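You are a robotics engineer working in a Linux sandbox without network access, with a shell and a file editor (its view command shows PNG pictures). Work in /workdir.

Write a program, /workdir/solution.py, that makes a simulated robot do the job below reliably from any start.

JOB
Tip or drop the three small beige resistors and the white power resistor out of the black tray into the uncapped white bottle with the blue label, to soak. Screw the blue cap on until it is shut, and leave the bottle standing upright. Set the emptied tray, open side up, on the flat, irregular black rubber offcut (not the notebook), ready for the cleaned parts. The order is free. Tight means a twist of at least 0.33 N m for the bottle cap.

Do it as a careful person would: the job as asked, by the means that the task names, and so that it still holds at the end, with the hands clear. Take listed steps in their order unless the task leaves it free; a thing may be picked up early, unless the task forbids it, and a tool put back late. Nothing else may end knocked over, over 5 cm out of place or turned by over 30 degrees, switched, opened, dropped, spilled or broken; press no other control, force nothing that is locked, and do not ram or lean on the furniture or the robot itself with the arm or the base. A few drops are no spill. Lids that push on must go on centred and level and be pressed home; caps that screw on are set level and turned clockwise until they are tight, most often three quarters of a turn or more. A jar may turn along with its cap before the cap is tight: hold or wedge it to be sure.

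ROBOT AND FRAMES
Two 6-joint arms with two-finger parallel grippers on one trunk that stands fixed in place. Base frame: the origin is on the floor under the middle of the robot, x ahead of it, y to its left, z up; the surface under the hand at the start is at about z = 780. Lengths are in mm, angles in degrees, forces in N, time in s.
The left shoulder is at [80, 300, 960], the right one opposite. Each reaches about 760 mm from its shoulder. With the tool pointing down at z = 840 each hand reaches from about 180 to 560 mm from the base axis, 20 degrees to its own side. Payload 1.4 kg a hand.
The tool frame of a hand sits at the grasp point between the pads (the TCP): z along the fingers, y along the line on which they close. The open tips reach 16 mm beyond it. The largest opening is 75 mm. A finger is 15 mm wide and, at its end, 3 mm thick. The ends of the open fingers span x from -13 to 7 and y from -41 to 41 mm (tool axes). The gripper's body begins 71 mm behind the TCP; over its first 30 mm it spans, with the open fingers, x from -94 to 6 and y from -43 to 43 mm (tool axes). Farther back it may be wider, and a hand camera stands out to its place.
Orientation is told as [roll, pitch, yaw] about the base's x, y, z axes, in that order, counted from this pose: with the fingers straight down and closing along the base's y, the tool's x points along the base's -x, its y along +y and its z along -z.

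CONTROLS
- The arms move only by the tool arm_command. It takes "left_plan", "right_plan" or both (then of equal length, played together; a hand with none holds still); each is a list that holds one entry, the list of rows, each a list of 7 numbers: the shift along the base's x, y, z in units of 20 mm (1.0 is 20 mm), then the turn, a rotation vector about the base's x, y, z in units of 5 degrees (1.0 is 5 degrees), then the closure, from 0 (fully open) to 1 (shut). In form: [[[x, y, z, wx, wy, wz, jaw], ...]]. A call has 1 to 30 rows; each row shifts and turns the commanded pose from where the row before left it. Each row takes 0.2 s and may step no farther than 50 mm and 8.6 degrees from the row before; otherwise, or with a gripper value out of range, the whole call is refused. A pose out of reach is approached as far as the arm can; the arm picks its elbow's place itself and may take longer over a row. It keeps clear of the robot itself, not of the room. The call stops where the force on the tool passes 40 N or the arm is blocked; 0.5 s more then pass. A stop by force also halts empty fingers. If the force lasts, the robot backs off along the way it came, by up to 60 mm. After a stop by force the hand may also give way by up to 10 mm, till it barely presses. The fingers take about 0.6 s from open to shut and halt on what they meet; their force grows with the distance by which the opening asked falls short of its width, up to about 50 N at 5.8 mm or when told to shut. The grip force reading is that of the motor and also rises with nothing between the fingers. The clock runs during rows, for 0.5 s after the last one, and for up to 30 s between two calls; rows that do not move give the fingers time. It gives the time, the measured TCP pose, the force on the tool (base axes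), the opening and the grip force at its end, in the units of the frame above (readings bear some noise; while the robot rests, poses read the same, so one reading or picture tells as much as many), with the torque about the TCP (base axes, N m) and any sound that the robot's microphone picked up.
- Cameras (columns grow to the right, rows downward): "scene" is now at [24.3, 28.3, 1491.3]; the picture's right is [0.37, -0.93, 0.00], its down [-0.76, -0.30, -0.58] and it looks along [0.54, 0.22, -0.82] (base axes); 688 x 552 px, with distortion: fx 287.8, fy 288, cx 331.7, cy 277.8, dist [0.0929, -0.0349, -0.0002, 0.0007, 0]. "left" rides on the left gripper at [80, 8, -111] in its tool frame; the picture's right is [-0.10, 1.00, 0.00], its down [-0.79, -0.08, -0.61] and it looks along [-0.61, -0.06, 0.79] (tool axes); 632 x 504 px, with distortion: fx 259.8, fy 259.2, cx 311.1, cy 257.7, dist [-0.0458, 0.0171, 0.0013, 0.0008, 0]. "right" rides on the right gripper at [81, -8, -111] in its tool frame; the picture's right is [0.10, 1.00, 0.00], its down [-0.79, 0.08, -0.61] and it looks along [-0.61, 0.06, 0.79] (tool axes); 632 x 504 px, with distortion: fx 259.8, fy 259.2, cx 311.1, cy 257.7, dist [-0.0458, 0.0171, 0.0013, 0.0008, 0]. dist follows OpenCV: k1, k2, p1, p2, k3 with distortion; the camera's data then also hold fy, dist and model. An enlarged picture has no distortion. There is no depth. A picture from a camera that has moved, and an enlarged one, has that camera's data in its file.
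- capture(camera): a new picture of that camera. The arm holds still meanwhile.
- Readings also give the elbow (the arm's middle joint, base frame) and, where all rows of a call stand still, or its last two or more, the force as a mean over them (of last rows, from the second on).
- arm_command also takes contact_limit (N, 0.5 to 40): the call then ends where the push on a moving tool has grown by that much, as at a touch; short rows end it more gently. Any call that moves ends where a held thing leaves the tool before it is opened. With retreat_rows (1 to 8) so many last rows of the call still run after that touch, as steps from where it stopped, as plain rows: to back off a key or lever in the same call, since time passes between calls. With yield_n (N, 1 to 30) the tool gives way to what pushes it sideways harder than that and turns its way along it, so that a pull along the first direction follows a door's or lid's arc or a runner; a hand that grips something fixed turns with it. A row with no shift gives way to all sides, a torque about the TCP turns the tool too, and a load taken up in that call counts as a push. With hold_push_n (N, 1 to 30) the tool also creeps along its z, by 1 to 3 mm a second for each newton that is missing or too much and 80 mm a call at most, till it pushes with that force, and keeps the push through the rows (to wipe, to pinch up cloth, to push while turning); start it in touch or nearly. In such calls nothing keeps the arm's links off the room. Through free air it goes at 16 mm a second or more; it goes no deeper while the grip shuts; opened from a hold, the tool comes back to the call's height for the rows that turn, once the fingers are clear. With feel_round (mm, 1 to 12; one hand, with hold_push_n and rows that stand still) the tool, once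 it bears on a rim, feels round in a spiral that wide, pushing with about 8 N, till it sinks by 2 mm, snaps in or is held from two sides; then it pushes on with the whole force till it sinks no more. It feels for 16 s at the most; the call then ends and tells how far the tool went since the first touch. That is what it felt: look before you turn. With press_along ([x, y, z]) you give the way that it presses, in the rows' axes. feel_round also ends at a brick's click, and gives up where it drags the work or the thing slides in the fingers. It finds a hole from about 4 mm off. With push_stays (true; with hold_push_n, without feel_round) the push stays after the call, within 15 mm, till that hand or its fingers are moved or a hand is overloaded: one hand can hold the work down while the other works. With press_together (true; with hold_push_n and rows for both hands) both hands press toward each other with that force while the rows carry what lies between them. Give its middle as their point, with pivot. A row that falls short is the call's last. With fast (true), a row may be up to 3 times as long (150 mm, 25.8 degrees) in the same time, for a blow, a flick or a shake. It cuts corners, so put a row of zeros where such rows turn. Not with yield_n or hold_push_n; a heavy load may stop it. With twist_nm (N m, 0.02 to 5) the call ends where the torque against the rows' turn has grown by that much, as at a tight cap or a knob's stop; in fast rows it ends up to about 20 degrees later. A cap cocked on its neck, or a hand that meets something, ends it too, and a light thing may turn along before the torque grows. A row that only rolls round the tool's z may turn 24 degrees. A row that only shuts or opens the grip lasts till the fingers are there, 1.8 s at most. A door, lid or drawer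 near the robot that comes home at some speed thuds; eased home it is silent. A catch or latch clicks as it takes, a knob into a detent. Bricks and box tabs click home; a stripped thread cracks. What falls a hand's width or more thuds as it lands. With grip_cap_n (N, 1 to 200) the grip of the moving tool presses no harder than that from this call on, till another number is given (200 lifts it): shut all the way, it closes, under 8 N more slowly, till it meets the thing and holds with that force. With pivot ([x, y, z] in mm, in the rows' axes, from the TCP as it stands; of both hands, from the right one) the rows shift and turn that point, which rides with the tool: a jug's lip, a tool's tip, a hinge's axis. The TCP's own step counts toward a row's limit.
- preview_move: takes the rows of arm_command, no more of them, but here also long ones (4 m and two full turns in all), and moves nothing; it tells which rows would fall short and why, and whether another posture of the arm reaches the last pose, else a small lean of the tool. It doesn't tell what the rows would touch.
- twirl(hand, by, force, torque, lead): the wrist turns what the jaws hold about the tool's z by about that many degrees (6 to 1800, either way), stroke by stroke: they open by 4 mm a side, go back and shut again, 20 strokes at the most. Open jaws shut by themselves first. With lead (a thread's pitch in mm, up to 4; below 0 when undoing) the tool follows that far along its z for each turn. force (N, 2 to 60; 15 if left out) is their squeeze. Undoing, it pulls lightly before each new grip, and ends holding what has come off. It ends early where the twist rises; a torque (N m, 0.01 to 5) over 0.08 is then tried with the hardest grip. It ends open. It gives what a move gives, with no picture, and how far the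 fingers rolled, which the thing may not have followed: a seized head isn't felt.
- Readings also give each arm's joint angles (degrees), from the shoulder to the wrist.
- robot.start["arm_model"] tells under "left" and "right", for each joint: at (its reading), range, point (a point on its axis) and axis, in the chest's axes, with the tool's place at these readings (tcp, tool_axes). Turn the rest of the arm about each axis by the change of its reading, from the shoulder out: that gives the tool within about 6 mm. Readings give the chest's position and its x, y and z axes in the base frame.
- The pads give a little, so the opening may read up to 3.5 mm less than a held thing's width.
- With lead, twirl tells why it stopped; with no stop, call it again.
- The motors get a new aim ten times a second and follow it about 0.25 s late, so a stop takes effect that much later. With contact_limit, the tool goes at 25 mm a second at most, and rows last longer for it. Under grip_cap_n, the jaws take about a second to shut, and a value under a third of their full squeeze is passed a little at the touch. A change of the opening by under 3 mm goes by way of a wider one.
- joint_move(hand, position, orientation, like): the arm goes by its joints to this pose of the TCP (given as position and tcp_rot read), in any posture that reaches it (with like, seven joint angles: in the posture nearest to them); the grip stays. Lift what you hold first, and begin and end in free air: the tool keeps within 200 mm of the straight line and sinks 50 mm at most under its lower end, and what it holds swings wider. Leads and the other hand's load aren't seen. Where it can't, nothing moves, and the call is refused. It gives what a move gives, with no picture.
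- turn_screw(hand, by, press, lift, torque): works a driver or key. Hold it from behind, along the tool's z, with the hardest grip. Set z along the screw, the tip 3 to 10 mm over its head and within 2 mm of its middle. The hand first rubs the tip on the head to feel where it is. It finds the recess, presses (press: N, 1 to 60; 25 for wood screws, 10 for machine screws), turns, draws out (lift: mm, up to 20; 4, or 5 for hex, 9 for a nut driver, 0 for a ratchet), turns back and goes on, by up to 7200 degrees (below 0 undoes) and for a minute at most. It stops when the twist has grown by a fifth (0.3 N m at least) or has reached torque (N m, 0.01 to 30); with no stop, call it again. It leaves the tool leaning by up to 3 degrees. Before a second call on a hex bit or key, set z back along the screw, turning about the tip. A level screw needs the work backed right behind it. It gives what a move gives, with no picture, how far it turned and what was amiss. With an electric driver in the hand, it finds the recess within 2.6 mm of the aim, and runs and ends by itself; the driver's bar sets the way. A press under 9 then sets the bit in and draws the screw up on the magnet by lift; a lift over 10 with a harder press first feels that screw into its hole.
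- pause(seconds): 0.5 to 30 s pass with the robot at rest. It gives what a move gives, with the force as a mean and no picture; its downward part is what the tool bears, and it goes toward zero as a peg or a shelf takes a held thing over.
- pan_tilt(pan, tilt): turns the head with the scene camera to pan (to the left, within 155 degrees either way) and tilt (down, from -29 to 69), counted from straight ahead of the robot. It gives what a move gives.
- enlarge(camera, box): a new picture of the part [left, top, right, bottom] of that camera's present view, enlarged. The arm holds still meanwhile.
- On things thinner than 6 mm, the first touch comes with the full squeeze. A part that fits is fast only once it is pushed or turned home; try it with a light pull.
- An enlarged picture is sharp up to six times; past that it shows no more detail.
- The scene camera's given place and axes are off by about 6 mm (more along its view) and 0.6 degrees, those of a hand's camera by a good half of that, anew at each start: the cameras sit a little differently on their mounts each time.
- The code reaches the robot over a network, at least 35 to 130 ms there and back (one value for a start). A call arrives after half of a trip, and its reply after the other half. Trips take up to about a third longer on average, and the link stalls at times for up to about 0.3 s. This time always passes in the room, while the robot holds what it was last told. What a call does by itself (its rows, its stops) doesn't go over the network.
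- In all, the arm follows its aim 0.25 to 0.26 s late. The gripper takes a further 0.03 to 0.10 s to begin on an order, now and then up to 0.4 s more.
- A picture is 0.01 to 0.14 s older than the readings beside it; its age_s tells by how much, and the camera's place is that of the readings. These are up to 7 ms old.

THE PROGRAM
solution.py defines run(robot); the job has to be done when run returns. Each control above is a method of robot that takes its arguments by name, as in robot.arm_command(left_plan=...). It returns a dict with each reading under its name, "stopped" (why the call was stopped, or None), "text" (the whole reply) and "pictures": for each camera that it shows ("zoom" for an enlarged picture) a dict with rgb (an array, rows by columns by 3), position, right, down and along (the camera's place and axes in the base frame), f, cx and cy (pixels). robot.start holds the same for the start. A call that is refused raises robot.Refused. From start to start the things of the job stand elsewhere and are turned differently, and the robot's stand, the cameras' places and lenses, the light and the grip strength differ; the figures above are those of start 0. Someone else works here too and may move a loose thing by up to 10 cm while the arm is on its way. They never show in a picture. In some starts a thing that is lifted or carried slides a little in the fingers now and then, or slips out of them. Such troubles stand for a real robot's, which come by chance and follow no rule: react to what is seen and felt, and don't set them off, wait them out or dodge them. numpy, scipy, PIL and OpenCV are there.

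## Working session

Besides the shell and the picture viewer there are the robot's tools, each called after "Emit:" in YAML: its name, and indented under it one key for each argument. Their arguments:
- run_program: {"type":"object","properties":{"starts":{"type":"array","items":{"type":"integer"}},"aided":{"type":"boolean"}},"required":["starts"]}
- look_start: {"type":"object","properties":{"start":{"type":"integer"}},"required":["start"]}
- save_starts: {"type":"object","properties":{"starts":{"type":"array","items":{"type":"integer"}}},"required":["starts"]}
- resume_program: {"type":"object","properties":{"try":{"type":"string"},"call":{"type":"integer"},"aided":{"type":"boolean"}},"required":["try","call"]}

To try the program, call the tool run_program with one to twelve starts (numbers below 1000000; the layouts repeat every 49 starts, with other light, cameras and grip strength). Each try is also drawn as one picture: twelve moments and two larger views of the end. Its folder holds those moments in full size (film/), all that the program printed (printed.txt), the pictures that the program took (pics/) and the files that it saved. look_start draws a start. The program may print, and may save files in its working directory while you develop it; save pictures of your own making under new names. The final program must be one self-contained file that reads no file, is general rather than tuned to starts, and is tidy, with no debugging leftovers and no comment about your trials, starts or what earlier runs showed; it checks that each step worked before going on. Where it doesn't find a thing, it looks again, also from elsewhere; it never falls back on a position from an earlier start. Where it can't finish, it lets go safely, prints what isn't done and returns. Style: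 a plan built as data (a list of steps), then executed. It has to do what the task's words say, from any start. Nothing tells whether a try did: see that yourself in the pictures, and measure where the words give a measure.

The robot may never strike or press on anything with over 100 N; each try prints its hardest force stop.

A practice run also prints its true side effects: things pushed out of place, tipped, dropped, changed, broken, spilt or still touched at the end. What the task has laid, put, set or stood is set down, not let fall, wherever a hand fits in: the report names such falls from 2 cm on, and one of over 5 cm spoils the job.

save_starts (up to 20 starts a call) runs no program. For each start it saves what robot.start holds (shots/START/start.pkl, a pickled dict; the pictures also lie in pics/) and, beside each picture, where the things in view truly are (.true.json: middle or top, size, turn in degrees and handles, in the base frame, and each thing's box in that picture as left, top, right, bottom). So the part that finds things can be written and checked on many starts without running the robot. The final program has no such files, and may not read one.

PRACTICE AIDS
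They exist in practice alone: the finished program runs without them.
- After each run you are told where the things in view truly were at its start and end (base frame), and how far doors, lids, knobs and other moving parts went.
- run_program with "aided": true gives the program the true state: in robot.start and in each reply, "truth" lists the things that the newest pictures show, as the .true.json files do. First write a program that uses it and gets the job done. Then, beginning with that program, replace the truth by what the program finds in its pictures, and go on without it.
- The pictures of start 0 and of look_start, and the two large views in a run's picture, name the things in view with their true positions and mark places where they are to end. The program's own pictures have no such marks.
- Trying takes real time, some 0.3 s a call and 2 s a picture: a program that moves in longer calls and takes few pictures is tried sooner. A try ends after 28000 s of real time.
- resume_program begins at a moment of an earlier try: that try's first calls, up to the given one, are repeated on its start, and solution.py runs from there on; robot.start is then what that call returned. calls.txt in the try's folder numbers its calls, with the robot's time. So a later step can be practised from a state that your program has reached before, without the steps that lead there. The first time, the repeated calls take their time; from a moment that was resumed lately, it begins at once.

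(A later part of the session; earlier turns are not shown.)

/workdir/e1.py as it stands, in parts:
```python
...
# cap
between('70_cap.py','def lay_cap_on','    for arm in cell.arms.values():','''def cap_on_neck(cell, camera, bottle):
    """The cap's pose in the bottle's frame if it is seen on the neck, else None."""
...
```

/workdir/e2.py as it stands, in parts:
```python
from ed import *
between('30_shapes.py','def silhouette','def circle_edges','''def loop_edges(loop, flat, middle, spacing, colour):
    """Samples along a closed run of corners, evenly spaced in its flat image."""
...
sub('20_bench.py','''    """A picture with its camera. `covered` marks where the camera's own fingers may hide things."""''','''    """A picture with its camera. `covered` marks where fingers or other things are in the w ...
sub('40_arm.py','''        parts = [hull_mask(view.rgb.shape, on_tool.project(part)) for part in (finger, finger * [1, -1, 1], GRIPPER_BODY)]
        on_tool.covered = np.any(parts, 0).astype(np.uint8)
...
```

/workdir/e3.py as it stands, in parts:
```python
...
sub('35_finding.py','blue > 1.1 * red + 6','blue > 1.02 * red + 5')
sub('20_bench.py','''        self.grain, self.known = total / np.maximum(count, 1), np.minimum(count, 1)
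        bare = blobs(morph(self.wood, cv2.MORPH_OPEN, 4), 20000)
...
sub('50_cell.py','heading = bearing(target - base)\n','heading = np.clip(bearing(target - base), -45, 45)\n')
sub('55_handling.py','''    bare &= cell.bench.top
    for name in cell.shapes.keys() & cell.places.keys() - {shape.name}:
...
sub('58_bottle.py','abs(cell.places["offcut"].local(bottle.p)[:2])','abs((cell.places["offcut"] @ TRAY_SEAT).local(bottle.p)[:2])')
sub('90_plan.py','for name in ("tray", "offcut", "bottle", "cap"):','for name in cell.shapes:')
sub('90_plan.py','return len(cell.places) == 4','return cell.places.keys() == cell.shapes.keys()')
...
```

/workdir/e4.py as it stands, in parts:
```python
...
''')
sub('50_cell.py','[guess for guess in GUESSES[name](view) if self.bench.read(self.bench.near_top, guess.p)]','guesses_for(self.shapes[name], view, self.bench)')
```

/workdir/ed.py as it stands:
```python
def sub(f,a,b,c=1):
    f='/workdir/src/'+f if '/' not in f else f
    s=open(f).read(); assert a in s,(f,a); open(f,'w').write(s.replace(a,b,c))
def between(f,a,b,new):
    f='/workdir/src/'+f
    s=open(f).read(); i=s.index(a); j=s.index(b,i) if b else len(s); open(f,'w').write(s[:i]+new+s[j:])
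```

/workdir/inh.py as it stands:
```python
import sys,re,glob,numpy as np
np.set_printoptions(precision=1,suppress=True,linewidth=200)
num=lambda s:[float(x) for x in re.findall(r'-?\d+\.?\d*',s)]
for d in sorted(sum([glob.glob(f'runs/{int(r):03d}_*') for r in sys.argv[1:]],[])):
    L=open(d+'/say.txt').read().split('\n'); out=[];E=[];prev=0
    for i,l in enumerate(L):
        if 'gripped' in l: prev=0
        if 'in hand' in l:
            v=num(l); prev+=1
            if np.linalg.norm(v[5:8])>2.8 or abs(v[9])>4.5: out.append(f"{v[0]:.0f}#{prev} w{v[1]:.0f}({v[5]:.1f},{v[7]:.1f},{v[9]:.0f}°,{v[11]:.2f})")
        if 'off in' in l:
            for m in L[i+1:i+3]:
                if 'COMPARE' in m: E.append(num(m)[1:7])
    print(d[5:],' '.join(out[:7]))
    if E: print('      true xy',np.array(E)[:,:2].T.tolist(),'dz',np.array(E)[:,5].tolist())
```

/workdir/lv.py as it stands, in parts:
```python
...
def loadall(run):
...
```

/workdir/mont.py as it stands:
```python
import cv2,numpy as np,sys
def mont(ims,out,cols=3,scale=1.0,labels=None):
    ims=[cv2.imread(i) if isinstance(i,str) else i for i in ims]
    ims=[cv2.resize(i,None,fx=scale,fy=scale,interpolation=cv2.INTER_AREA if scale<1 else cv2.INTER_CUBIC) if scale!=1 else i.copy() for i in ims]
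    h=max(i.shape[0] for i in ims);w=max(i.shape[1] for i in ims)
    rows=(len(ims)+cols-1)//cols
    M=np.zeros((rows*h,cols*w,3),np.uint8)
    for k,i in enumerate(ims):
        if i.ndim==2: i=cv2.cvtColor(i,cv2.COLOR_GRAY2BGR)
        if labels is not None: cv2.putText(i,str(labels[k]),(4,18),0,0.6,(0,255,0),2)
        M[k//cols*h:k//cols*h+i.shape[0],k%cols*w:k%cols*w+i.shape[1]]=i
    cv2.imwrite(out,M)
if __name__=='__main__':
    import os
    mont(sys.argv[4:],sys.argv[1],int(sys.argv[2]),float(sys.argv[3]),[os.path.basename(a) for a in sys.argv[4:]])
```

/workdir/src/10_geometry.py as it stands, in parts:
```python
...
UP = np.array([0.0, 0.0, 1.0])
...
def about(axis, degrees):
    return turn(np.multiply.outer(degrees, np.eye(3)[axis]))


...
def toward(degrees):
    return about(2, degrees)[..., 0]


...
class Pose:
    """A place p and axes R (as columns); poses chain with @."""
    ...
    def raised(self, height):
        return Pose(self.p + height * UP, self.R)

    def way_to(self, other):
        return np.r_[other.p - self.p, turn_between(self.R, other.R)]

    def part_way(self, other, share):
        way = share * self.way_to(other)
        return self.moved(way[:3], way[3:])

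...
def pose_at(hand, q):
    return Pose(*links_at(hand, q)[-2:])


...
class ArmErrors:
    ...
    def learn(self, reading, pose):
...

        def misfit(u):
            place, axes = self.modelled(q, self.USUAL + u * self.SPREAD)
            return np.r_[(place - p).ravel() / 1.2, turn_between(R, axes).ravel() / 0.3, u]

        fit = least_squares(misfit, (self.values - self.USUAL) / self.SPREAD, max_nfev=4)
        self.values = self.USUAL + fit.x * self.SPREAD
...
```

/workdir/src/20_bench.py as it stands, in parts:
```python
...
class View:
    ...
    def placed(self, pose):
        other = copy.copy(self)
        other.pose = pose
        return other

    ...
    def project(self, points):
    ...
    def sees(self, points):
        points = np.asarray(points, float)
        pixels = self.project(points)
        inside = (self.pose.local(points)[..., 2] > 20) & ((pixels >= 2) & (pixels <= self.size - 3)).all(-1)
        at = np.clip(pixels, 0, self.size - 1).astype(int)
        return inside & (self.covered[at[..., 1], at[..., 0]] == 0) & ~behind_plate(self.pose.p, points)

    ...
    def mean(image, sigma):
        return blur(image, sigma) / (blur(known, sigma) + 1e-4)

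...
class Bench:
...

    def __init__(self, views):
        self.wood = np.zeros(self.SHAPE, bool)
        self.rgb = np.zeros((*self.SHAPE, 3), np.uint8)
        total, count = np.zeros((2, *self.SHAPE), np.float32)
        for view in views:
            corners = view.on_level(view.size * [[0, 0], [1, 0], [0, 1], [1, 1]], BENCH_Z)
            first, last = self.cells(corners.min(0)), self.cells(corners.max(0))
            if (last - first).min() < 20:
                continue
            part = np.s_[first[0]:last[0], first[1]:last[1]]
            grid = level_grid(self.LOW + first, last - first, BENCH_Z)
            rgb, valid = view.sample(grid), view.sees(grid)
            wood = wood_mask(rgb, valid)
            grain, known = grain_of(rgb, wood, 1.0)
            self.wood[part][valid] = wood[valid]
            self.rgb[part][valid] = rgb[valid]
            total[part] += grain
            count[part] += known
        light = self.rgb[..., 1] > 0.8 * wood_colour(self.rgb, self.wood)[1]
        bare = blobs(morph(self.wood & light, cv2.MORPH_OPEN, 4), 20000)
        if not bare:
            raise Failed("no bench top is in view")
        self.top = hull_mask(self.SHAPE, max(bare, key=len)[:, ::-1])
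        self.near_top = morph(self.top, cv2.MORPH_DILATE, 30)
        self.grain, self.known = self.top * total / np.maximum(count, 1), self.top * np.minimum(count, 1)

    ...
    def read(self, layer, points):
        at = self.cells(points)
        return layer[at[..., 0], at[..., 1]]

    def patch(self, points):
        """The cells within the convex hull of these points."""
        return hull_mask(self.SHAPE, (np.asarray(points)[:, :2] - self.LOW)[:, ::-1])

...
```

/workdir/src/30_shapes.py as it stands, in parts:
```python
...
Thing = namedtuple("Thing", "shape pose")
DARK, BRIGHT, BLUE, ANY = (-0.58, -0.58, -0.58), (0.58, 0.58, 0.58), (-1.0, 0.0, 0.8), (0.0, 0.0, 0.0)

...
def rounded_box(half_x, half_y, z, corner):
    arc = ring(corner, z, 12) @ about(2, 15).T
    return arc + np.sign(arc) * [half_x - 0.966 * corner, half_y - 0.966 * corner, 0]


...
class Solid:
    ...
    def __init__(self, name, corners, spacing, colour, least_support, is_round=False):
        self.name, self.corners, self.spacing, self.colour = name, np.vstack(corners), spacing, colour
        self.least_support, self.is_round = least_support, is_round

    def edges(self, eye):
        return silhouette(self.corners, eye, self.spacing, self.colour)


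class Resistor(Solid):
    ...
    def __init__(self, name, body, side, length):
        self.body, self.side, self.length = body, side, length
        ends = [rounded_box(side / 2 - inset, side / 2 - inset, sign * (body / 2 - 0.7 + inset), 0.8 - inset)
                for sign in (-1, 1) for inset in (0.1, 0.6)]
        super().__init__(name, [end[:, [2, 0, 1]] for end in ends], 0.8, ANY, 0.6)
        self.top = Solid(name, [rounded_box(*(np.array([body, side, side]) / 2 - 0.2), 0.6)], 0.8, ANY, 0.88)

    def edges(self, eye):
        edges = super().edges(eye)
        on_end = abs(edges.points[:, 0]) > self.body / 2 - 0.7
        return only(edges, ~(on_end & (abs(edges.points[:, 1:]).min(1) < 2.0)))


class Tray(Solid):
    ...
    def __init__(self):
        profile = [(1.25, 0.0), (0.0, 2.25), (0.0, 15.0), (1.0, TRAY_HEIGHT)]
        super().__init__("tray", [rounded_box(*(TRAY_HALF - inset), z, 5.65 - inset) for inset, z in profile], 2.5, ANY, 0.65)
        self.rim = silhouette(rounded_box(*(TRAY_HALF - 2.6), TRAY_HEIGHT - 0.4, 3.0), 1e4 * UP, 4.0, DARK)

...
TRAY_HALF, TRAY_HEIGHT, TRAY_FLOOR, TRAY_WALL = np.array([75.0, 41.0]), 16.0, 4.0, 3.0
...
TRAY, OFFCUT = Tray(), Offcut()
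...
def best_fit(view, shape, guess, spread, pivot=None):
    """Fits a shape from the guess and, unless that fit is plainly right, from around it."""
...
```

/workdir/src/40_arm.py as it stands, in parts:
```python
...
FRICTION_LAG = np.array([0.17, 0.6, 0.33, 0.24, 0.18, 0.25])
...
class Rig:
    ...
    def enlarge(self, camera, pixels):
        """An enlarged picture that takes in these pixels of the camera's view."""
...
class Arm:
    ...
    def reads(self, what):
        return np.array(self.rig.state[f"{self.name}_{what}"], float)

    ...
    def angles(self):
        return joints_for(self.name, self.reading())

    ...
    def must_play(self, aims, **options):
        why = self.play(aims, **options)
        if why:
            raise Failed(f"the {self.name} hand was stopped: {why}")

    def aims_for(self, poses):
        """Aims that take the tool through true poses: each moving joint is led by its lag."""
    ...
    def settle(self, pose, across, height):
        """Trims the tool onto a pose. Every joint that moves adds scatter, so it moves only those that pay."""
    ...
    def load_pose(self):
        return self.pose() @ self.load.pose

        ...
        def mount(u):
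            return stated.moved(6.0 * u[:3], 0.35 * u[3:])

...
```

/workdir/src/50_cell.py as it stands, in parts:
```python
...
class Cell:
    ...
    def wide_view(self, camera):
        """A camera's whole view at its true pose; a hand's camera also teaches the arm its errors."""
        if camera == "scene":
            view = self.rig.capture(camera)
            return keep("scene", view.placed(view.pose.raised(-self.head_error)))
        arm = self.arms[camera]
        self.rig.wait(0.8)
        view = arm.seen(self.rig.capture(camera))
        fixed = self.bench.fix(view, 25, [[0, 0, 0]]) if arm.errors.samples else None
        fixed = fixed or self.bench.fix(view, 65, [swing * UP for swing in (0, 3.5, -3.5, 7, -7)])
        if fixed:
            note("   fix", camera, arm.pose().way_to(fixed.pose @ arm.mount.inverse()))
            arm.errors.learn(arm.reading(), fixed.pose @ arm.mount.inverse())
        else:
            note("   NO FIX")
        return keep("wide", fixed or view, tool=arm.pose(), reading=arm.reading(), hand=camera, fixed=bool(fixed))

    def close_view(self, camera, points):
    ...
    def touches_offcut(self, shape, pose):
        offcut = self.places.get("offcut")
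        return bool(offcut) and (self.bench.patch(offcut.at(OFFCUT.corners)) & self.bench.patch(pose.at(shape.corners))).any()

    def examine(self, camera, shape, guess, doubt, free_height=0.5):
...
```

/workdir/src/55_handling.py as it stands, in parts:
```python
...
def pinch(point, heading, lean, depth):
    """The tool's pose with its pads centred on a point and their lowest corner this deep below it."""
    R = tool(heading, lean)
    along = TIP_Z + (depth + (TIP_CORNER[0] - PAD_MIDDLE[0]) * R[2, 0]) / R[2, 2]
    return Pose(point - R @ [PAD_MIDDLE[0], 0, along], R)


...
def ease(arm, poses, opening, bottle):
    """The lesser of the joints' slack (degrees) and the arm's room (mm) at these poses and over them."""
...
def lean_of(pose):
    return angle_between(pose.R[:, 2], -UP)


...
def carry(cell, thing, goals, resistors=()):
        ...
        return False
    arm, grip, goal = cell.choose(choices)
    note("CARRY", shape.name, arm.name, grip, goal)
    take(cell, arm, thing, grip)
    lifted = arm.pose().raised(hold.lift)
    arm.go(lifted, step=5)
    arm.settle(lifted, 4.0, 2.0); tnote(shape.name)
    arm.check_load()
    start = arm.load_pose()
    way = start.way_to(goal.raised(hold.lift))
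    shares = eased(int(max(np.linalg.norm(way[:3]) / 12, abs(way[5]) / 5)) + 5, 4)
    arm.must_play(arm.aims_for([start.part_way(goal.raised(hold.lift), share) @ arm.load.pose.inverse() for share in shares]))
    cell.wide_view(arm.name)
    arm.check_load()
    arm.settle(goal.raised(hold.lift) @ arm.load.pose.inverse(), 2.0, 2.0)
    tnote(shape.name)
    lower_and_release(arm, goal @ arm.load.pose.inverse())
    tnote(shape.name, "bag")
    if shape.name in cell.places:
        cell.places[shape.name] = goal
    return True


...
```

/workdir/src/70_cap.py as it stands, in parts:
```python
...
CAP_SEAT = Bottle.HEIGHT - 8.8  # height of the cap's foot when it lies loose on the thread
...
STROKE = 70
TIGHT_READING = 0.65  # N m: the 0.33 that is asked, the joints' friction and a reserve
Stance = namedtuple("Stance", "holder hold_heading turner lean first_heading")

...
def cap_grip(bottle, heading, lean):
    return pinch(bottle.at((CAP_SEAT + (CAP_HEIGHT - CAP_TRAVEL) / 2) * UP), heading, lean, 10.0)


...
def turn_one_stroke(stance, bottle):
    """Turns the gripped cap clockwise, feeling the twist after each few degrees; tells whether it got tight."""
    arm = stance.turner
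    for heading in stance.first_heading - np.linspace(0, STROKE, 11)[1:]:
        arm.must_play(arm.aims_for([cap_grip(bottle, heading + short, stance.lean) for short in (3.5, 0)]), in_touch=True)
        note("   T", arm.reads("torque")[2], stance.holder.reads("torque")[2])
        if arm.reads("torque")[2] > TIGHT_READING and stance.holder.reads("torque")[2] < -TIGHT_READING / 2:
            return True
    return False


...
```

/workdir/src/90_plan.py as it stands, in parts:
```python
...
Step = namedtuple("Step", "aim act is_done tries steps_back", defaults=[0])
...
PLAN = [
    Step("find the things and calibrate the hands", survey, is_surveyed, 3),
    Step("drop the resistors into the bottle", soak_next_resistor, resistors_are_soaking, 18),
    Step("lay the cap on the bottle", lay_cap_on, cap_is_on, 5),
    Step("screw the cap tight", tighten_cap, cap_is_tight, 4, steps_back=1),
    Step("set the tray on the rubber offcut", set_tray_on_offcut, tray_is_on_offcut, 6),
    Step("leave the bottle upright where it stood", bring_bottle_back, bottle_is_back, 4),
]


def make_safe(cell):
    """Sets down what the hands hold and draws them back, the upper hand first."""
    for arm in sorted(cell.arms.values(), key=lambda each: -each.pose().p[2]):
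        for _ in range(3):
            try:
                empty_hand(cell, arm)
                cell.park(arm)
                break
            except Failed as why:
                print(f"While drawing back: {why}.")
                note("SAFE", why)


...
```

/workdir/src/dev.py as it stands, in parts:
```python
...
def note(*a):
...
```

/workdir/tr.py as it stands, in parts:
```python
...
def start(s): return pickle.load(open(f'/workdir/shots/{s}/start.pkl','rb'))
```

View /workdir/v/a.png

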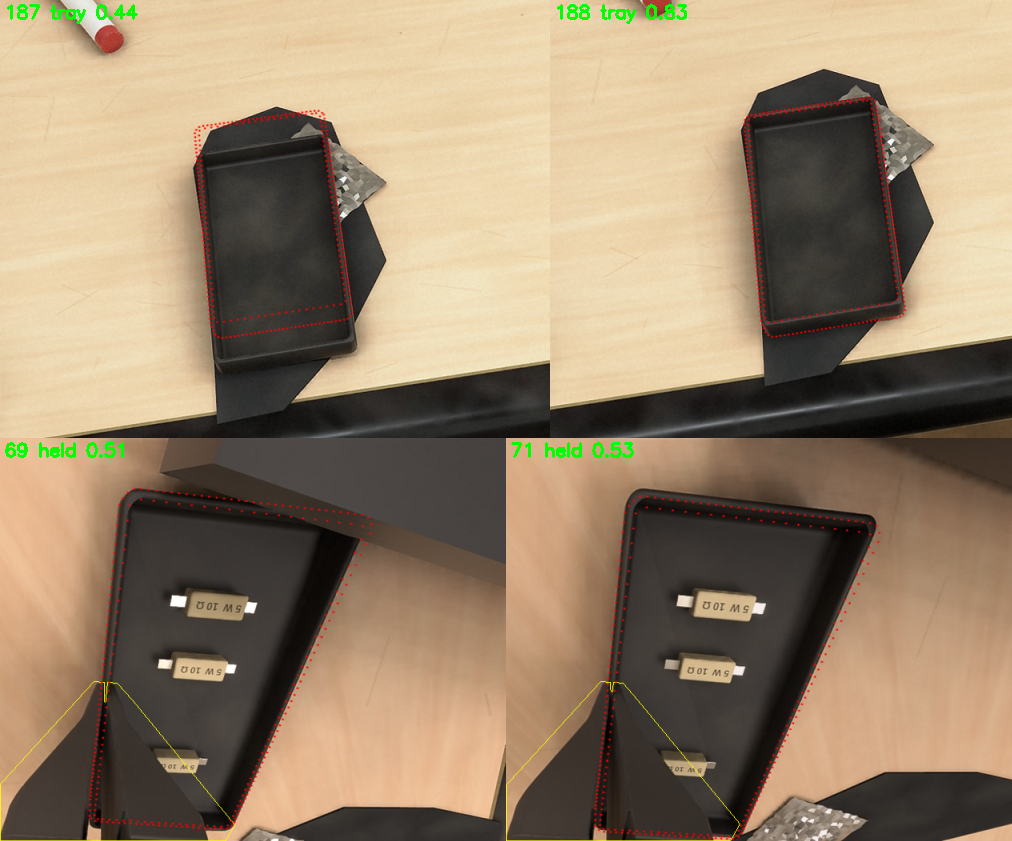

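View /workdir/runs/021_start76/film.png

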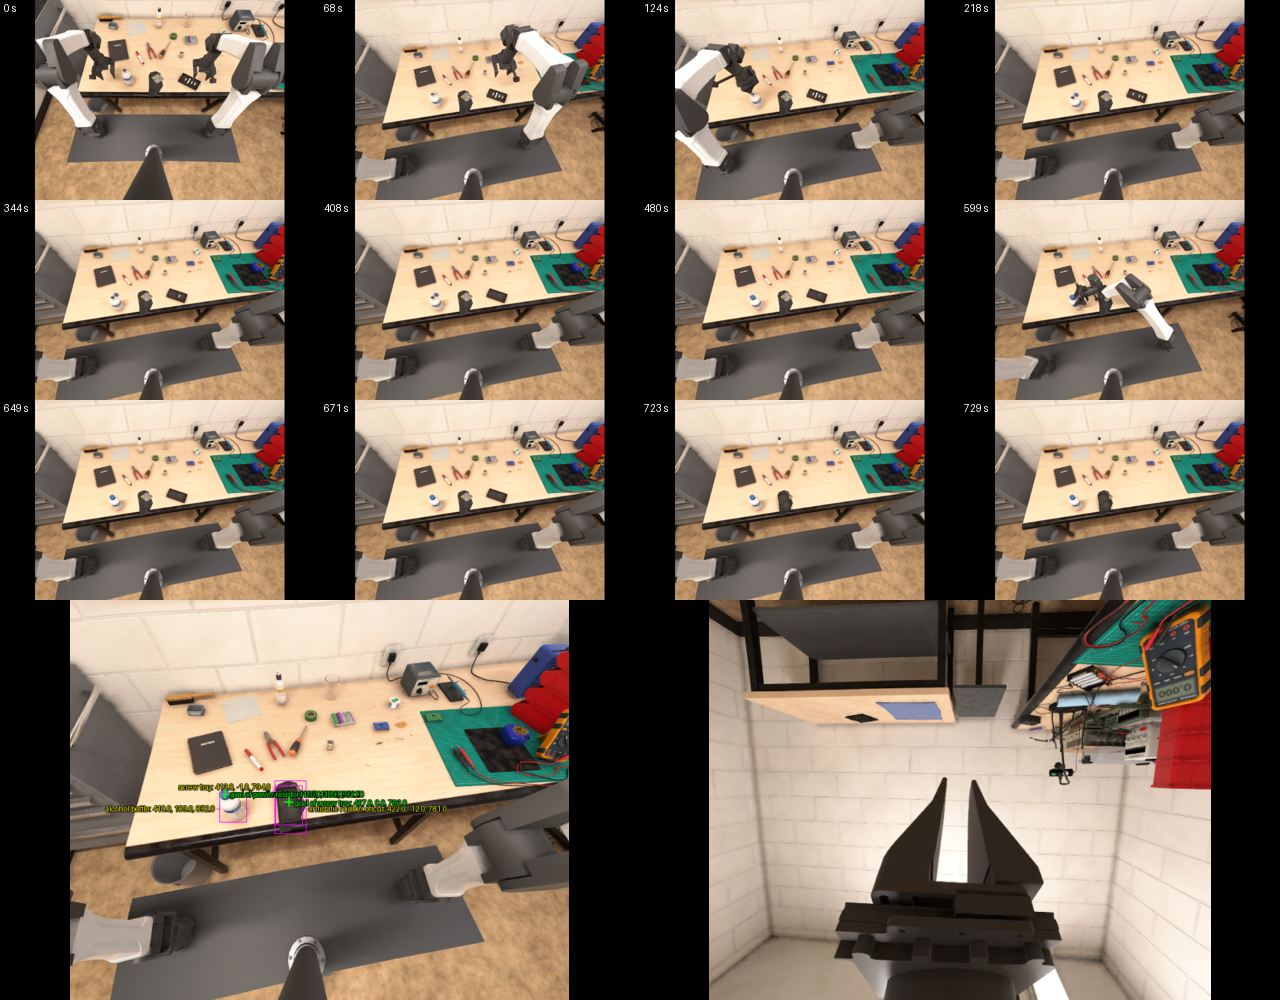

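```bash
cd /workdir && ls runs/021_start76 runs/021_start76/film; cat runs/021_start76/printed.txt | head; python - <<'E'
from lv import *
for run in ['21.76','21.66','20.15','21.68']:
    D=loadall(run)
    print([t for t in D['truth'] if 'bag' in t['name'] or 'offcut' in t['name'] or 'screw tray' in t['name']])
    for n,kw,r in reversed(D['log']):
        if 'truth' in r and n=='capture': print('END',[(t['name'],t['centre'],t['yaw'],t['tilt']) for t in r['truth'] if 'bag' in t['name'] or 'offcut' in t['name'] or 'screw tray' in t['name']]); break
E
```

```text
runs/021_start76:
calls.txt
film
film.png
log.pkl
pics
printed.txt
say.txt
solution.py

runs/021_start76/film:
00_0s.png
01_68s.png
02_124s.png
03_218s.png
04_344s.png
05_408s.png
06_480s.png
07_599s.png
08_649s.png
09_671s.png
10_723s.png
11_729s.png
Trying to set the tray on the rubber offcut: the tray is no longer seen where it was.
Trying to set the tray on the rubber offcut: the tray is no longer seen where it was.
Done.
[{'name': 'screw tray', 'centre': [435.0, -265.0, 788.0], 'size': [82.0, 150.0, 16.0], 'yaw': -33.0, 'tilt': 0, 'foot_top_z': [780.0, 796.0]}, {'name': 'antistatic rubber offcut', 'centre': [422.0, -12.0, 781.0], 'size': [112.0, 225.0, 2.0], 'yaw': -90.0, 'tilt': 0, 'foot_top_z': [780.0, 781.0]}, {'name': 'empty antistatic bag', 'centre': [467.0, -26.0, 784.0], 'size': [70.0, 70.0, 5.0], 'yaw': -52.0, 'tilt': 0, 'foot_top_z': [781.0, 786.0]}]
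END [('screw tray', [413.0, -1.0, 794.0], -90.0, 3), ('antistatic rubber offcut', [422.0, -12.0, 781.0], -90.0, 0)]
[{'name': 'screw tray', 'centre': [500.0, -236.0, 788.0], 'size': [82.0, 150.0, 16.0], 'yaw': 77.0, 'tilt': 0, 'foot_top_z': [780.0, 796.0]}, {'name': 'antistatic rubber offcut', 'centre': [463.0, -12.0, 781.0], 'size': [112.0, 225.0, 2.0], 'yaw': -90.0, 'tilt': 0, 'foot_top_z': [780.0, 781.0]}, {'name': 'empty antistatic bag', 'centre': [508.0, -26.0, 784.0], 'size': [70.0, 70.0, 5.0], 'yaw': -52.0, 'tilt': 0, 'foot_top_z': [781.0, 786.0]}]
END [('screw tray', [454.0, -3.0, 794.0], 89.0, 3), ('antistatic rubber offcut', [463.0, -12.0, 781.0], -90.0, 0)]
[{'name': 'screw tray', 'centre': [545.0, -185.0, 788.0], 'size': [82.0, 150.0, 16.0], 'yaw': 117.0, 'tilt': 0, 'foot_top_z': [780.0, 796.0]}, {'name': 'antistatic rubber offcut', 'centre': [505.0, 25.0, 781.0], 'size': [112.0, 225.0, 2.0], 'yaw': -90.0, 'tilt': 0, 'foot_top_z': [780.0, 782.0]}, {'name': 'empty antistatic bag', 'centre': [550.0, 11.0, 784.0], 'size': [70.0, 70.0, 5.0], 'yaw': -52.0, 'tilt': 0, 'foot_top_z': [781.0, 786.0]}]
END [('screw tray', [497.0, 35.0, 794.0], 90.0, 3), ('antistatic rubber offcut', [505.0, 25.0, 781.0], -90.0, 0)]
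[{'name': 'screw tray', 'centre': [288.0, -373.0, 788.0], 'size': [82.0, 150.0, 16.0], 'yaw': -114.0, 'tilt': 0, 'foot_top_z': [780.0, 796.0]}, {'name': 'antistatic rubber offcut', 'centre': [430.0, -284.0, 781.0], 'size': [112.0, 225.0, 2.0], 'yaw': -135.0, 'tilt': 0, 'foot_top_z': [780.0, 782.0]}, {'name': 'empty antistatic bag', 'centre': [452.0, -326.0, 784.0], 'size': [70.0, 70.0, 5.0], 'yaw': -97.0, 'tilt': 0, 'foot_top_z': [781.0, 786.0]}]
END [('screw tray', [430.0, -271.0, 794.0], -135.0, 3), ('antistatic rubber offcut', [430.0, -284.0, 781.0], -135.0, 0)]
```

```bash
cd /workdir && cat > tq.py <<'E'
import sys,re,glob,numpy as np
for d in sorted(sum([glob.glob(f'runs/{int(r):03d}_*') for r in sys.argv[1:]],[])):
    L=open(d+'/say.txt').read().split('\n')
    T=np.array([[float(x) for x in l.split('T')[1].split()] for l in L if re.match(r'\[\d+\]\s+T ',l)])
    if not len(T): print(d,'none'); continue
    st=[l for l in L if 'STANCE' in l][-1]
    print(d[5:],len(T),'base',np.median(T[:-4],0).round(2),'max',T[:-4,0].max(),'last',T[-3:,0],T[-3:,1], 'rise',(T[-1]-np.median(T[:-4],0)).round(2))
E
python tq.py 20 21; grep -l "sound\|crack\|click" runs/02[01]_*/say.txt; grep -h -i "sound\|crack\|click\|thud" runs/02[01]_*/say.txt | head
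```

```text
020_start10 39 base [ 0.09 -0.04] max 0.16 last [0.39 0.52 0.7 ] [-0.24 -0.42 -0.47] rise [ 0.61 -0.43]
020_start11 40 base [ 0.08 -0.07] max 0.26 last [0.53 0.63 1.12] [-0.47 -0.55 -0.89] rise [ 1.05 -0.82]
020_start13 41 base [ 0.1  -0.04] max 0.44 last [0.52 0.64 0.68] [-0.38 -0.48 -0.49] rise [ 0.58 -0.45]
020_start14 38 base [ 0.11 -0.03] max 0.18 last [0.26 0.48 0.66] [-0.2  -0.28 -0.46] rise [ 0.55 -0.43]
020_start15 38 base [ 0.1  -0.04] max 0.13 last [0.28 0.42 0.66] [-0.22 -0.33 -0.46] rise [ 0.56 -0.42]
020_start16 39 base [ 0.09 -0.07] max 0.17 last [0.49 0.57 0.68] [-0.26 -0.43 -0.48] rise [ 0.59 -0.41]
020_start2 39 base [ 0.09 -0.05] max 0.15 last [0.38 0.58 0.7 ] [-0.35 -0.39 -0.51] rise [ 0.61 -0.46]
020_start3 40 base [ 0.1  -0.08] max 0.33 last [0.49 0.64 0.74] [-0.31 -0.47 -0.56] rise [ 0.64 -0.49]
020_start30 38 base [ 0.1  -0.05] max 0.17 last [0.36 0.41 0.66] [-0.13 -0.3  -0.4 ] rise [ 0.56 -0.35]
020_start7 40 base [ 0.12 -0.04] max 0.27 last [0.62 0.6  0.8 ] [-0.47 -0.48 -0.67] rise [ 0.68 -0.64]
020_start8 39 base [ 0.12 -0.05] max 0.17 last [0.41 0.59 0.69] [-0.29 -0.38 -0.47] rise [ 0.57 -0.42]
020_start9 42 base [ 0.1  -0.02] max 0.45 last [0.65 0.63 1.12] [-0.52 -0.41 -0.87] rise [ 1.02 -0.84]
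021_start66 40 base [ 0.1  -0.02] max 0.27 last [0.55 0.63 1.  ] [-0.39 -0.51 -0.75] rise [ 0.9  -0.73]
021_start67 38 base [ 0.11 -0.03] max 0.15 last [0.34 0.49 0.66] [-0.17 -0.3  -0.47] rise [ 0.56 -0.44]
021_start68 39 base [ 0.11 -0.06] max 0.15 last [0.45 0.55 0.71] [-0.26 -0.43 -0.51] rise [ 0.6  -0.45]
021_start70 39 base [ 0.11 -0.04] max 0.18 last [0.43 0.65 0.7 ] [-0.27 -0.41 -0.5 ] rise [ 0.59 -0.46]
021_start71 39 base [ 0.11 -0.05] max 0.17 last [0.48 0.63 0.67] [-0.33 -0.47 -0.54] rise [ 0.56 -0.49]
021_start74 39 base [ 0.09 -0.01] max 0.2 last [0.46 0.6  0.71] [-0.34 -0.45 -0.54] rise [ 0.62 -0.53]
021_start76 40 base [ 0.09 -0.04] max 0.28 last [0.58 0.65 0.86] [-0.42 -0.51 -0.71] rise [ 0.77 -0.68]
021_start77 39 base [ 0.11 -0.06] max 0.18 last [0.48 0.61 0.66] [-0.27 -0.41 -0.47] rise [ 0.55 -0.41]
021_start78 40 base [ 0.09 -0.06] max 0.29 last [0.62 0.62 0.71] [-0.43 -0.49 -0.61] rise [ 0.62 -0.55]
021_start81 39 base [ 0.1  -0.05] max 0.13 last [0.42 0.65 0.75] [-0.25 -0.44 -0.51] rise [ 0.65 -0.46]
021_start85 38 base [ 0.11 -0.05] max 0.16 last [0.36 0.49 0.68] [-0.24 -0.32 -0.46] rise [ 0.57 -0.41]
021_start86 39 base [ 0.09 -0.06] max 0.16 last [0.45 0.59 0.69] [-0.26 -0.44 -0.47] rise [ 0.6  -0.41]
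```

```bash
cd /workdir && ls -d runs/* | wc -l; for f in $(grep -l "left the tool" runs/*/say.txt); do echo "== $f"; grep -n "gripped\|left the tool" $f | grep -B1 "left the tool" | cut -c1-120 | head -3; done; python inh.py 20 21 | grep -v "true xy" | cut -c1-200
```

```text
77
== runs/016_start19/say.txt
117:[121] gripped tray 1.8 60.1 [-1.4 -0.4 -0.8  0.2  0.4  0. ]
120:[123]   >> arm_command stopped in row 1 (right hand): the held thing left the tool; the commanded pose is now the me
121:[123] FAILED the right hand was stopped: stopped in row 1 (right hand): the held thing left the tool; the commanded 
== runs/018_start4/say.txt
69:[84] gripped bottle 25.6 40.5 [ 0.8 -0.1  0.2 -0.1 -0.4  0.2]
75:[88]   >> arm_command stopped in row 7 (left hand): the held thing left the tool; the commanded pose is now the measu
76:[88] FAILED the left hand was stopped: stopped in row 7 (left hand): the held thing left the tool; the commanded pose
== runs/021_start85/say.txt
572:[534] gripped tray 1.9 49.8 [ 0.4 -0.6  0.5  0.1 -0.1 -0.2]
578:[538]   >> arm_command stopped in row 10 (right hand): the held thing left the tool; the commanded pose is now the m
579:[538] FAILED the right hand was stopped: stopped in row 10 (right hand): the held thing left the tool; the commanded
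020_start10 165#1 w2(0.3,3.0,-4°,0.51) 169#2 w2(-1.8,-1.1,-5°,0.53)
020_start11 
020_start13 115#1 w9(2.6,-1.4,1°,0.98) 255#1 w8(2.1,-2.1,2°,1.00)
020_start14 111#1 w2(-3.1,2.3,0°,0.63) 115#2 w2(-3.1,2.4,0°,0.60) 300#1 w8(1.9,-2.2,2°,1.00) 377#1 w30(2.1,-2.1,-2°,1.00)
020_start15 
020_start16 
020_start2 221#1 w8(2.8,-1.0,1°,1.00)
020_start3 
020_start30 
020_start7 
020_start8 87#1 w25(10.2,-3.0,3°,0.34) 91#2 w25(9.9,-6.5,4°,0.29)
020_start9 342#1 w30(2.6,-2.0,-1°,1.00)
021_start66 
021_start67 185#1 w8(3.1,-1.1,1°,1.00) 228#1 w8(4.4,-0.4,1°,1.00)
021_start68 
021_start70 
021_start71 
021_start74 
021_start76 
021_start77 
021_start78 547#1 w30(3.6,4.8,-1°,0.90)
021_start81 
021_start85 94#1 w25(5.2,-3.5,2°,0.38) 98#2 w25(5.7,-4.2,4°,0.36)
021_start86 
```

```bash
cd /workdir && python - <<'E'
from ed import *
sub('70_cap.py','''TIGHT_READING = 0.65  # N m: the 0.33 that is asked, the joints' friction and a reserve
''','''TIGHT_TWIST, TWIST_RESERVE = 0.33, 0.2  # N m; the reserve covers the joints' friction
''')
sub('70_cap.py','''        note("   T", arm.reads("torque")[2], stance.holder.reads("torque")[2])
        if arm.reads("torque")[2] > TIGHT_READING and stance.holder.reads("torque")[2] < -TIGHT_READING / 2:
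''','''        note("   T", arm.reads("torque")[2], stance.holder.reads("torque")[2])
        twists = arm.reads("torque")[2], -stance.holder.reads("torque")[2]
        if min(twists) > TIGHT_TWIST and np.mean(twists) > TIGHT_TWIST + TWIST_RESERVE:
''')
sub('70_cap.py','feeling the twist after each few degrees; tells whether it got tight','a few degrees at a time; tells whether both hands feel that it is tight')
sub('30_shapes.py','1e4 * UP, 4.0, DARK)','1e4 * UP, 4.0, ANY)')
sub('30_shapes.py','2.5, ANY, 0.65)','2.5, ANY, 0.63)')
sub('20_bench.py','''    def __init__(self, views):''','''    def __init__(self, views):''')
sub('50_cell.py','''        else:
            note("   NO FIX")
''','''        else: note("   NO FIX")  #DEV
''')
sub('90_plan.py','''def make_safe(cell):''','''TROUBLES = (Failed, ValueError, cv2.error)  # the latter two come from pictures that show nothing of use


def make_safe(cell):''')
sub('90_plan.py','''    Step("leave the bottle upright where it stood", bring_bottle_back, bottle_is_back, 4),
]


''','''    Step("leave the bottle upright where it stood", bring_bottle_back, bottle_is_back, 4),
]
''')
sub('90_plan.py','except Failed as why','except TROUBLES as why',2)
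E
cat > strip.py <<'E'
"""Builds the clean final file from src."""
import ast, glob, re, sys
DEV = {'note', 'tnote', 'compare', 'keep'}
text = open('src/00_head.txt').read() + ''.join(open(f).read() for f in sorted(glob.glob('src/[1-9]*.py')))
text = ''.join(l for l in text.splitlines(True) if '#DEV' not in l)
is_dev = lambda n: isinstance(n, ast.Call) and isinstance(n.func, ast.Name) and n.func.id in DEV
while True:
    lines = text.splitlines(True); starts = [0]
    for l in lines: starts.append(starts[-1] + len(l))
    span = lambda n: (starts[n.lineno - 1] + n.col_offset, starts[n.end_lineno - 1] + n.end_col_offset)
    for n in ast.walk(ast.parse(text)):
        if isinstance(n, ast.Expr) and is_dev(n.value):
            a, b = span(n)
            if text[a - 2:a] == '; ': text = text[:a - 2] + text[b:]
            elif text[b:b + 2] == '; ': text = text[:a] + text[b + 2:]
            else: text = text[:starts[n.lineno - 1]] + text[starts[n.end_lineno]:]
            break
        if is_dev(n):
            (a, b), (c, d) = span(n), span(n.args[1]); text = text[:a] + text[c:d] + text[b:]
            break
    else: break
assert text.isascii()
open(sys.argv[1], 'w').write(text)
print(len(text.splitlines()), 'lines; longest', max(map(len, text.splitlines())), '; over 120:', sum(len(l) > 120 for l in text.splitlines()))
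E
cat > src/00_head.txt <<'E'
"""Puts four resistors to soak in a bottle, screws its cap tight and sets their tray on a rubber offcut.

The job is the list PLAN at the end of this file; `run` works through it and checks each step by sight or feel.
Things are found by fitting their outlines to the pictures. As the arms' readings are some millimetres and degrees
off, each hand locates itself by the grain of the bench and aims by what its own camera sees.
Lengths are in mm, angles in degrees, and places in the robot's base frame unless told otherwise.
"""

E
python strip.py /tmp/final.py; python -m pyflakes /tmp/final.py 2>&1 | head; python -m pycodestyle --version; grep -n "note\|keep(\|compare\|;" /tmp/final.py | grep -v '"""\|#'; awk 'length>120 {print FILENAME": "FNR": "length}' /tmp/final.py | wc -l
```

```text
2038 lines; longest 128 ; over 120: 14
python3.13: No module named pyflakes
3:The job is the list PLAN at the end of this file; `run` works through it and checks each step by sight or feel.
2016:    print("Not done: " + "; ".join(undone) + "." if undone else "Done.")
14
python3.13: No module named pycodestyle
```

```bash
cd /workdir && cat > lint.py <<'E'
import ast,sys,collections
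src=open(sys.argv[1]).read(); T=ast.parse(src)
loads=collections.Counter(n.id for n in ast.walk(T) if isinstance(n,ast.Name) and isinstance(n.ctx,ast.Load))
attrs=collections.Counter(n.attr for n in ast.walk(T) if isinstance(n,ast.Attribute) and isinstance(n.ctx,ast.Load))
import builtins
defined=set(dir(builtins))
for n in ast.walk(T):
    if isinstance(n,(ast.FunctionDef,ast.ClassDef)):
        defined.add(n.name)
        if not loads[n.name] and not attrs[n.name] and not n.name.startswith('__'): print('unused def',n.name,n.lineno)
    if isinstance(n,ast.Name) and isinstance(n.ctx,ast.Store):
        defined.add(n.id)
        if not loads[n.id] and not attrs[n.id] and n.id!='_': print('unused name',n.id,n.lineno)
    if isinstance(n,ast.arg): defined.add(n.arg)
    if isinstance(n,ast.ExceptHandler): defined.add(n.name)
    if isinstance(n,ast.alias):
        defined.add(n.asname or n.name)
        if not loads[n.asname or n.name]: print('unused import',n.name)
    if isinstance(n,ast.Attribute) and isinstance(n.ctx,ast.Store) and not attrs[n.attr]: print('unused attr',n.attr,n.lineno)
    if isinstance(n,ast.FunctionDef):
        L={m.id for m in ast.walk(n) if isinstance(m,ast.Name) and isinstance(m.ctx,ast.Load)}
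        for m in ast.walk(n):
            nm=m.id if isinstance(m,ast.Name) and isinstance(m.ctx,ast.Store) else m.arg if isinstance(m,ast.arg) else None
            if nm and nm not in L and nm not in('_','self'): print('unused local',n.name,nm,m.lineno)
print('undefined',set(loads)-defined)
for i,l in enumerate(src.splitlines(),1):
    if len(l)>120: print(i,l)
    if l!=l.rstrip(): print('trailing',i)
if '\n\n\n\n' in src: print('too many blank lines')
E
python lint.py /tmp/final.py
```

```text
unused def run 2019
unused local edges eye 608
unused name BRIGHT 501
undefined set()
526     at = np.interp(np.arange(0.01, lengths.sum() - 0.01, spacing), np.r_[0, np.cumsum(lengths)], np.arange(len(loop) + 1))
592         super().__init__("tray", [rounded_box(*(TRAY_HALF - inset), z, 5.65 - inset) for inset, z in profile], 2.5, ANY, 0.63)
660     pixels, ahead, inside = (view.project(pose.at(edges.points + 0.2 * way)) for way in (0, edges.tangents, edges.inward))
997             self.aim, self.aim_known = pose_at(self.name, self.angles() + self.droop + moved * sense * FRICTION_LAG), True
1045             levers = np.array([pose_at(self.name, q).way_to(pose_at(self.name, q + one)) for one in np.eye(6)]) * weights
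1107         view = self.rig.enlarge(self.name, self.rig.lenses[self.name].placed(stated).project(tips * [1, 1.5, 1])).placed(stated)
1115         fit = least_squares(lambda u: np.r_[(view.placed(mount(u)).project(tips) - found).ravel() / 0.5, u], np.zeros(6))
1234         return bool(offcut) and (self.bench.patch(offcut.at(OFFCUT.corners)) & self.bench.patch(pose.at(shape.corners))).any()
1247         pose, support = best_fit(view, shape, guess, [doubt, doubt, free_height, tilt, tilt, 0 if shape.is_round else 5])
1374     walls = [([along, side * y], 0) for along in (-48, -24, 0, 24, 48) for side in (-1, 1)] + [([-x, 0], 90), ([x, 0], 90)]
1381     return [Pose([0, 0, abs(tilt) / 12], about(0, tilt)) @ pinch(off_middle * toward(heading), heading, lean, kind.side / 2 - 2)
1524     arm.must_play(arm.aims_for([start.part_way(goal.raised(hold.lift), share) @ arm.load.pose.inverse() for share in shares]))
1828         at_neck = [(lean_of(grip), ease(arm, [bottle.raised(CAP_SEAT) @ grip], hold.opening, None)) for grip in hold.grips]
1907         arm.must_play(arm.aims_for([cap_grip(bottle, heading + short, stance.lean) for short in (3.5, 0)]), in_touch=True)
```

```bash
cd /workdir && python - <<'E'
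from ed import *
sub('30_shapes.py','DARK, BRIGHT, BLUE, ANY = (-0.58, -0.58, -0.58), (0.58, 0.58, 0.58), (-1.0, 0.0, 0.8), (0.0, 0.0, 0.0)',
 'DARK, BLUE, ANY = (-0.58, -0.58, -0.58), (-1.0, 0.0, 0.8), (0.0, 0.0, 0.0)  # how the colour changes into a thing')
sub('30_shapes.py','''    at = np.interp(np.arange(0.01, lengths.sum() - 0.01, spacing), np.r_[0, np.cumsum(lengths)], np.arange(len(loop) + 1))
''','''    along = np.r_[0, np.cumsum(lengths)]
    at = np.interp(np.arange(0.01, along[-1] - 0.01, spacing), along, np.arange(len(along)))
''')
sub('30_shapes.py','''        super().__init__("tray", [rounded_box(*(TRAY_HALF - inset), z, 5.65 - inset) for inset, z in profile], 2.5, ANY, 0.63)
''','''        corners = [rounded_box(*(TRAY_HALF - inset), z, 5.65 - inset) for inset, z in profile]
        super().__init__("tray", corners, 2.5, ANY, 0.63)
''')
sub('30_shapes.py','''    pixels, ahead, inside = (view.project(pose.at(edges.points + 0.2 * way)) for way in (0, edges.tangents, edges.inward))
''','''    pixels, ahead, inside = (view.project(pose.at(edges.points + 0.2 * way))
                             for way in (0, edges.tangents, edges.inward))
''')
sub('40_arm.py','''            self.aim, self.aim_known = pose_at(self.name, self.angles() + self.droop + moved * sense * FRICTION_LAG), True
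''','''            self.aim = pose_at(self.name, self.angles() + self.droop + moved * sense * FRICTION_LAG)
            self.aim_known = True
''')
sub('40_arm.py','''            levers = np.array([pose_at(self.name, q).way_to(pose_at(self.name, q + one)) for one in np.eye(6)]) * weights
''','''            levers = weights * [pose_at(self.name, q).way_to(pose_at(self.name, q + one)) for one in np.eye(6)]
''')
sub('40_arm.py','''        view = self.rig.enlarge(self.name, self.rig.lenses[self.name].placed(stated).project(tips * [1, 1.5, 1])).placed(stated)
''','''        lens = self.rig.lenses[self.name].placed(stated)
        view = self.rig.enlarge(self.name, lens.project(tips * [1, 1.5, 1])).placed(stated)
''')
sub('40_arm.py','''        fit = least_squares(lambda u: np.r_[(view.placed(mount(u)).project(tips) - found).ravel() / 0.5, u], np.zeros(6))
''','''        def misfit(u):
            return np.r_[(view.placed(mount(u)).project(tips) - found).ravel() / 0.5, u]

        fit = least_squares(misfit, np.zeros(6))
''')
sub('50_cell.py','''        offcut = self.places.get("offcut")
        return bool(offcut) and (self.bench.patch(offcut.at(OFFCUT.corners)) & self.bench.patch(pose.at(shape.corners))).any()
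''','''        offcut, foot = self.places.get("offcut"), self.bench.patch(pose.at(shape.corners))
        return bool(offcut) and (foot & self.bench.patch(offcut.at(OFFCUT.corners))).any()
''')
sub('50_cell.py','''        pose, support = best_fit(view, shape, guess, [doubt, doubt, free_height, tilt, tilt, 0 if shape.is_round else 5])
''','''        spread = [doubt, doubt, free_height, tilt, tilt, 0 if shape.is_round else 5]
        pose, support = best_fit(view, shape, guess, spread)
''')
sub('55_handling.py','''    walls = [([along, side * y], 0) for along in (-48, -24, 0, 24, 48) for side in (-1, 1)] + [([-x, 0], 90), ([x, 0], 90)]
''','''    walls = [([along, side * y], 0) for along in (-48, -24, 0, 24, 48) for side in (-1, 1)]
    walls += [([-x, 0], 90), ([x, 0], 90)]
''')
sub('55_handling.py','''    return [Pose([0, 0, abs(tilt) / 12], about(0, tilt)) @ pinch(off_middle * toward(heading), heading, lean, kind.side / 2 - 2)
''','''    depth = kind.side / 2 - 2
    return [Pose([0, 0, abs(tilt) / 12], about(0, tilt)) @ pinch(off_middle * toward(heading), heading, lean, depth)
''')
sub('55_handling.py','''    start = arm.load_pose()
    way = start.way_to(goal.raised(hold.lift))
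''','''    start, end = arm.load_pose(), goal.raised(hold.lift)
    way = start.way_to(end)
''')
sub('55_handling.py','start.part_way(goal.raised(hold.lift), share)','start.part_way(end, share)')
sub('55_handling.py','arm.settle(goal.raised(hold.lift) @ arm','arm.settle(end @ arm')
sub('70_cap.py','''        at_neck = [(lean_of(grip), ease(arm, [bottle.raised(CAP_SEAT) @ grip], hold.opening, None)) for grip in hold.grips]
''','''        at_neck = [(lean_of(grip), ease(arm, [bottle.raised(CAP_SEAT) @ grip], hold.opening, None))
                   for grip in hold.grips]
''')
sub('70_cap.py','''        arm.must_play(arm.aims_for([cap_grip(bottle, heading + short, stance.lean) for short in (3.5, 0)]), in_touch=True)
''','''        poses = [cap_grip(bottle, heading + short, stance.lean) for short in (3.5, 0)]
        arm.must_play(arm.aims_for(poses), in_touch=True)
''')
E
python strip.py /tmp/final.py; python lint.py /tmp/final.py; ./b.sh; python -c "import solution"; df -h /workdir | tail -1; du -sh runs
```

```text
2051 lines; longest 120 ; over 120: 0
unused def run 2032
unused local edges eye 610
undefined set()
/dev/vda        252G   14G   68G  17% /
12G	runs
```

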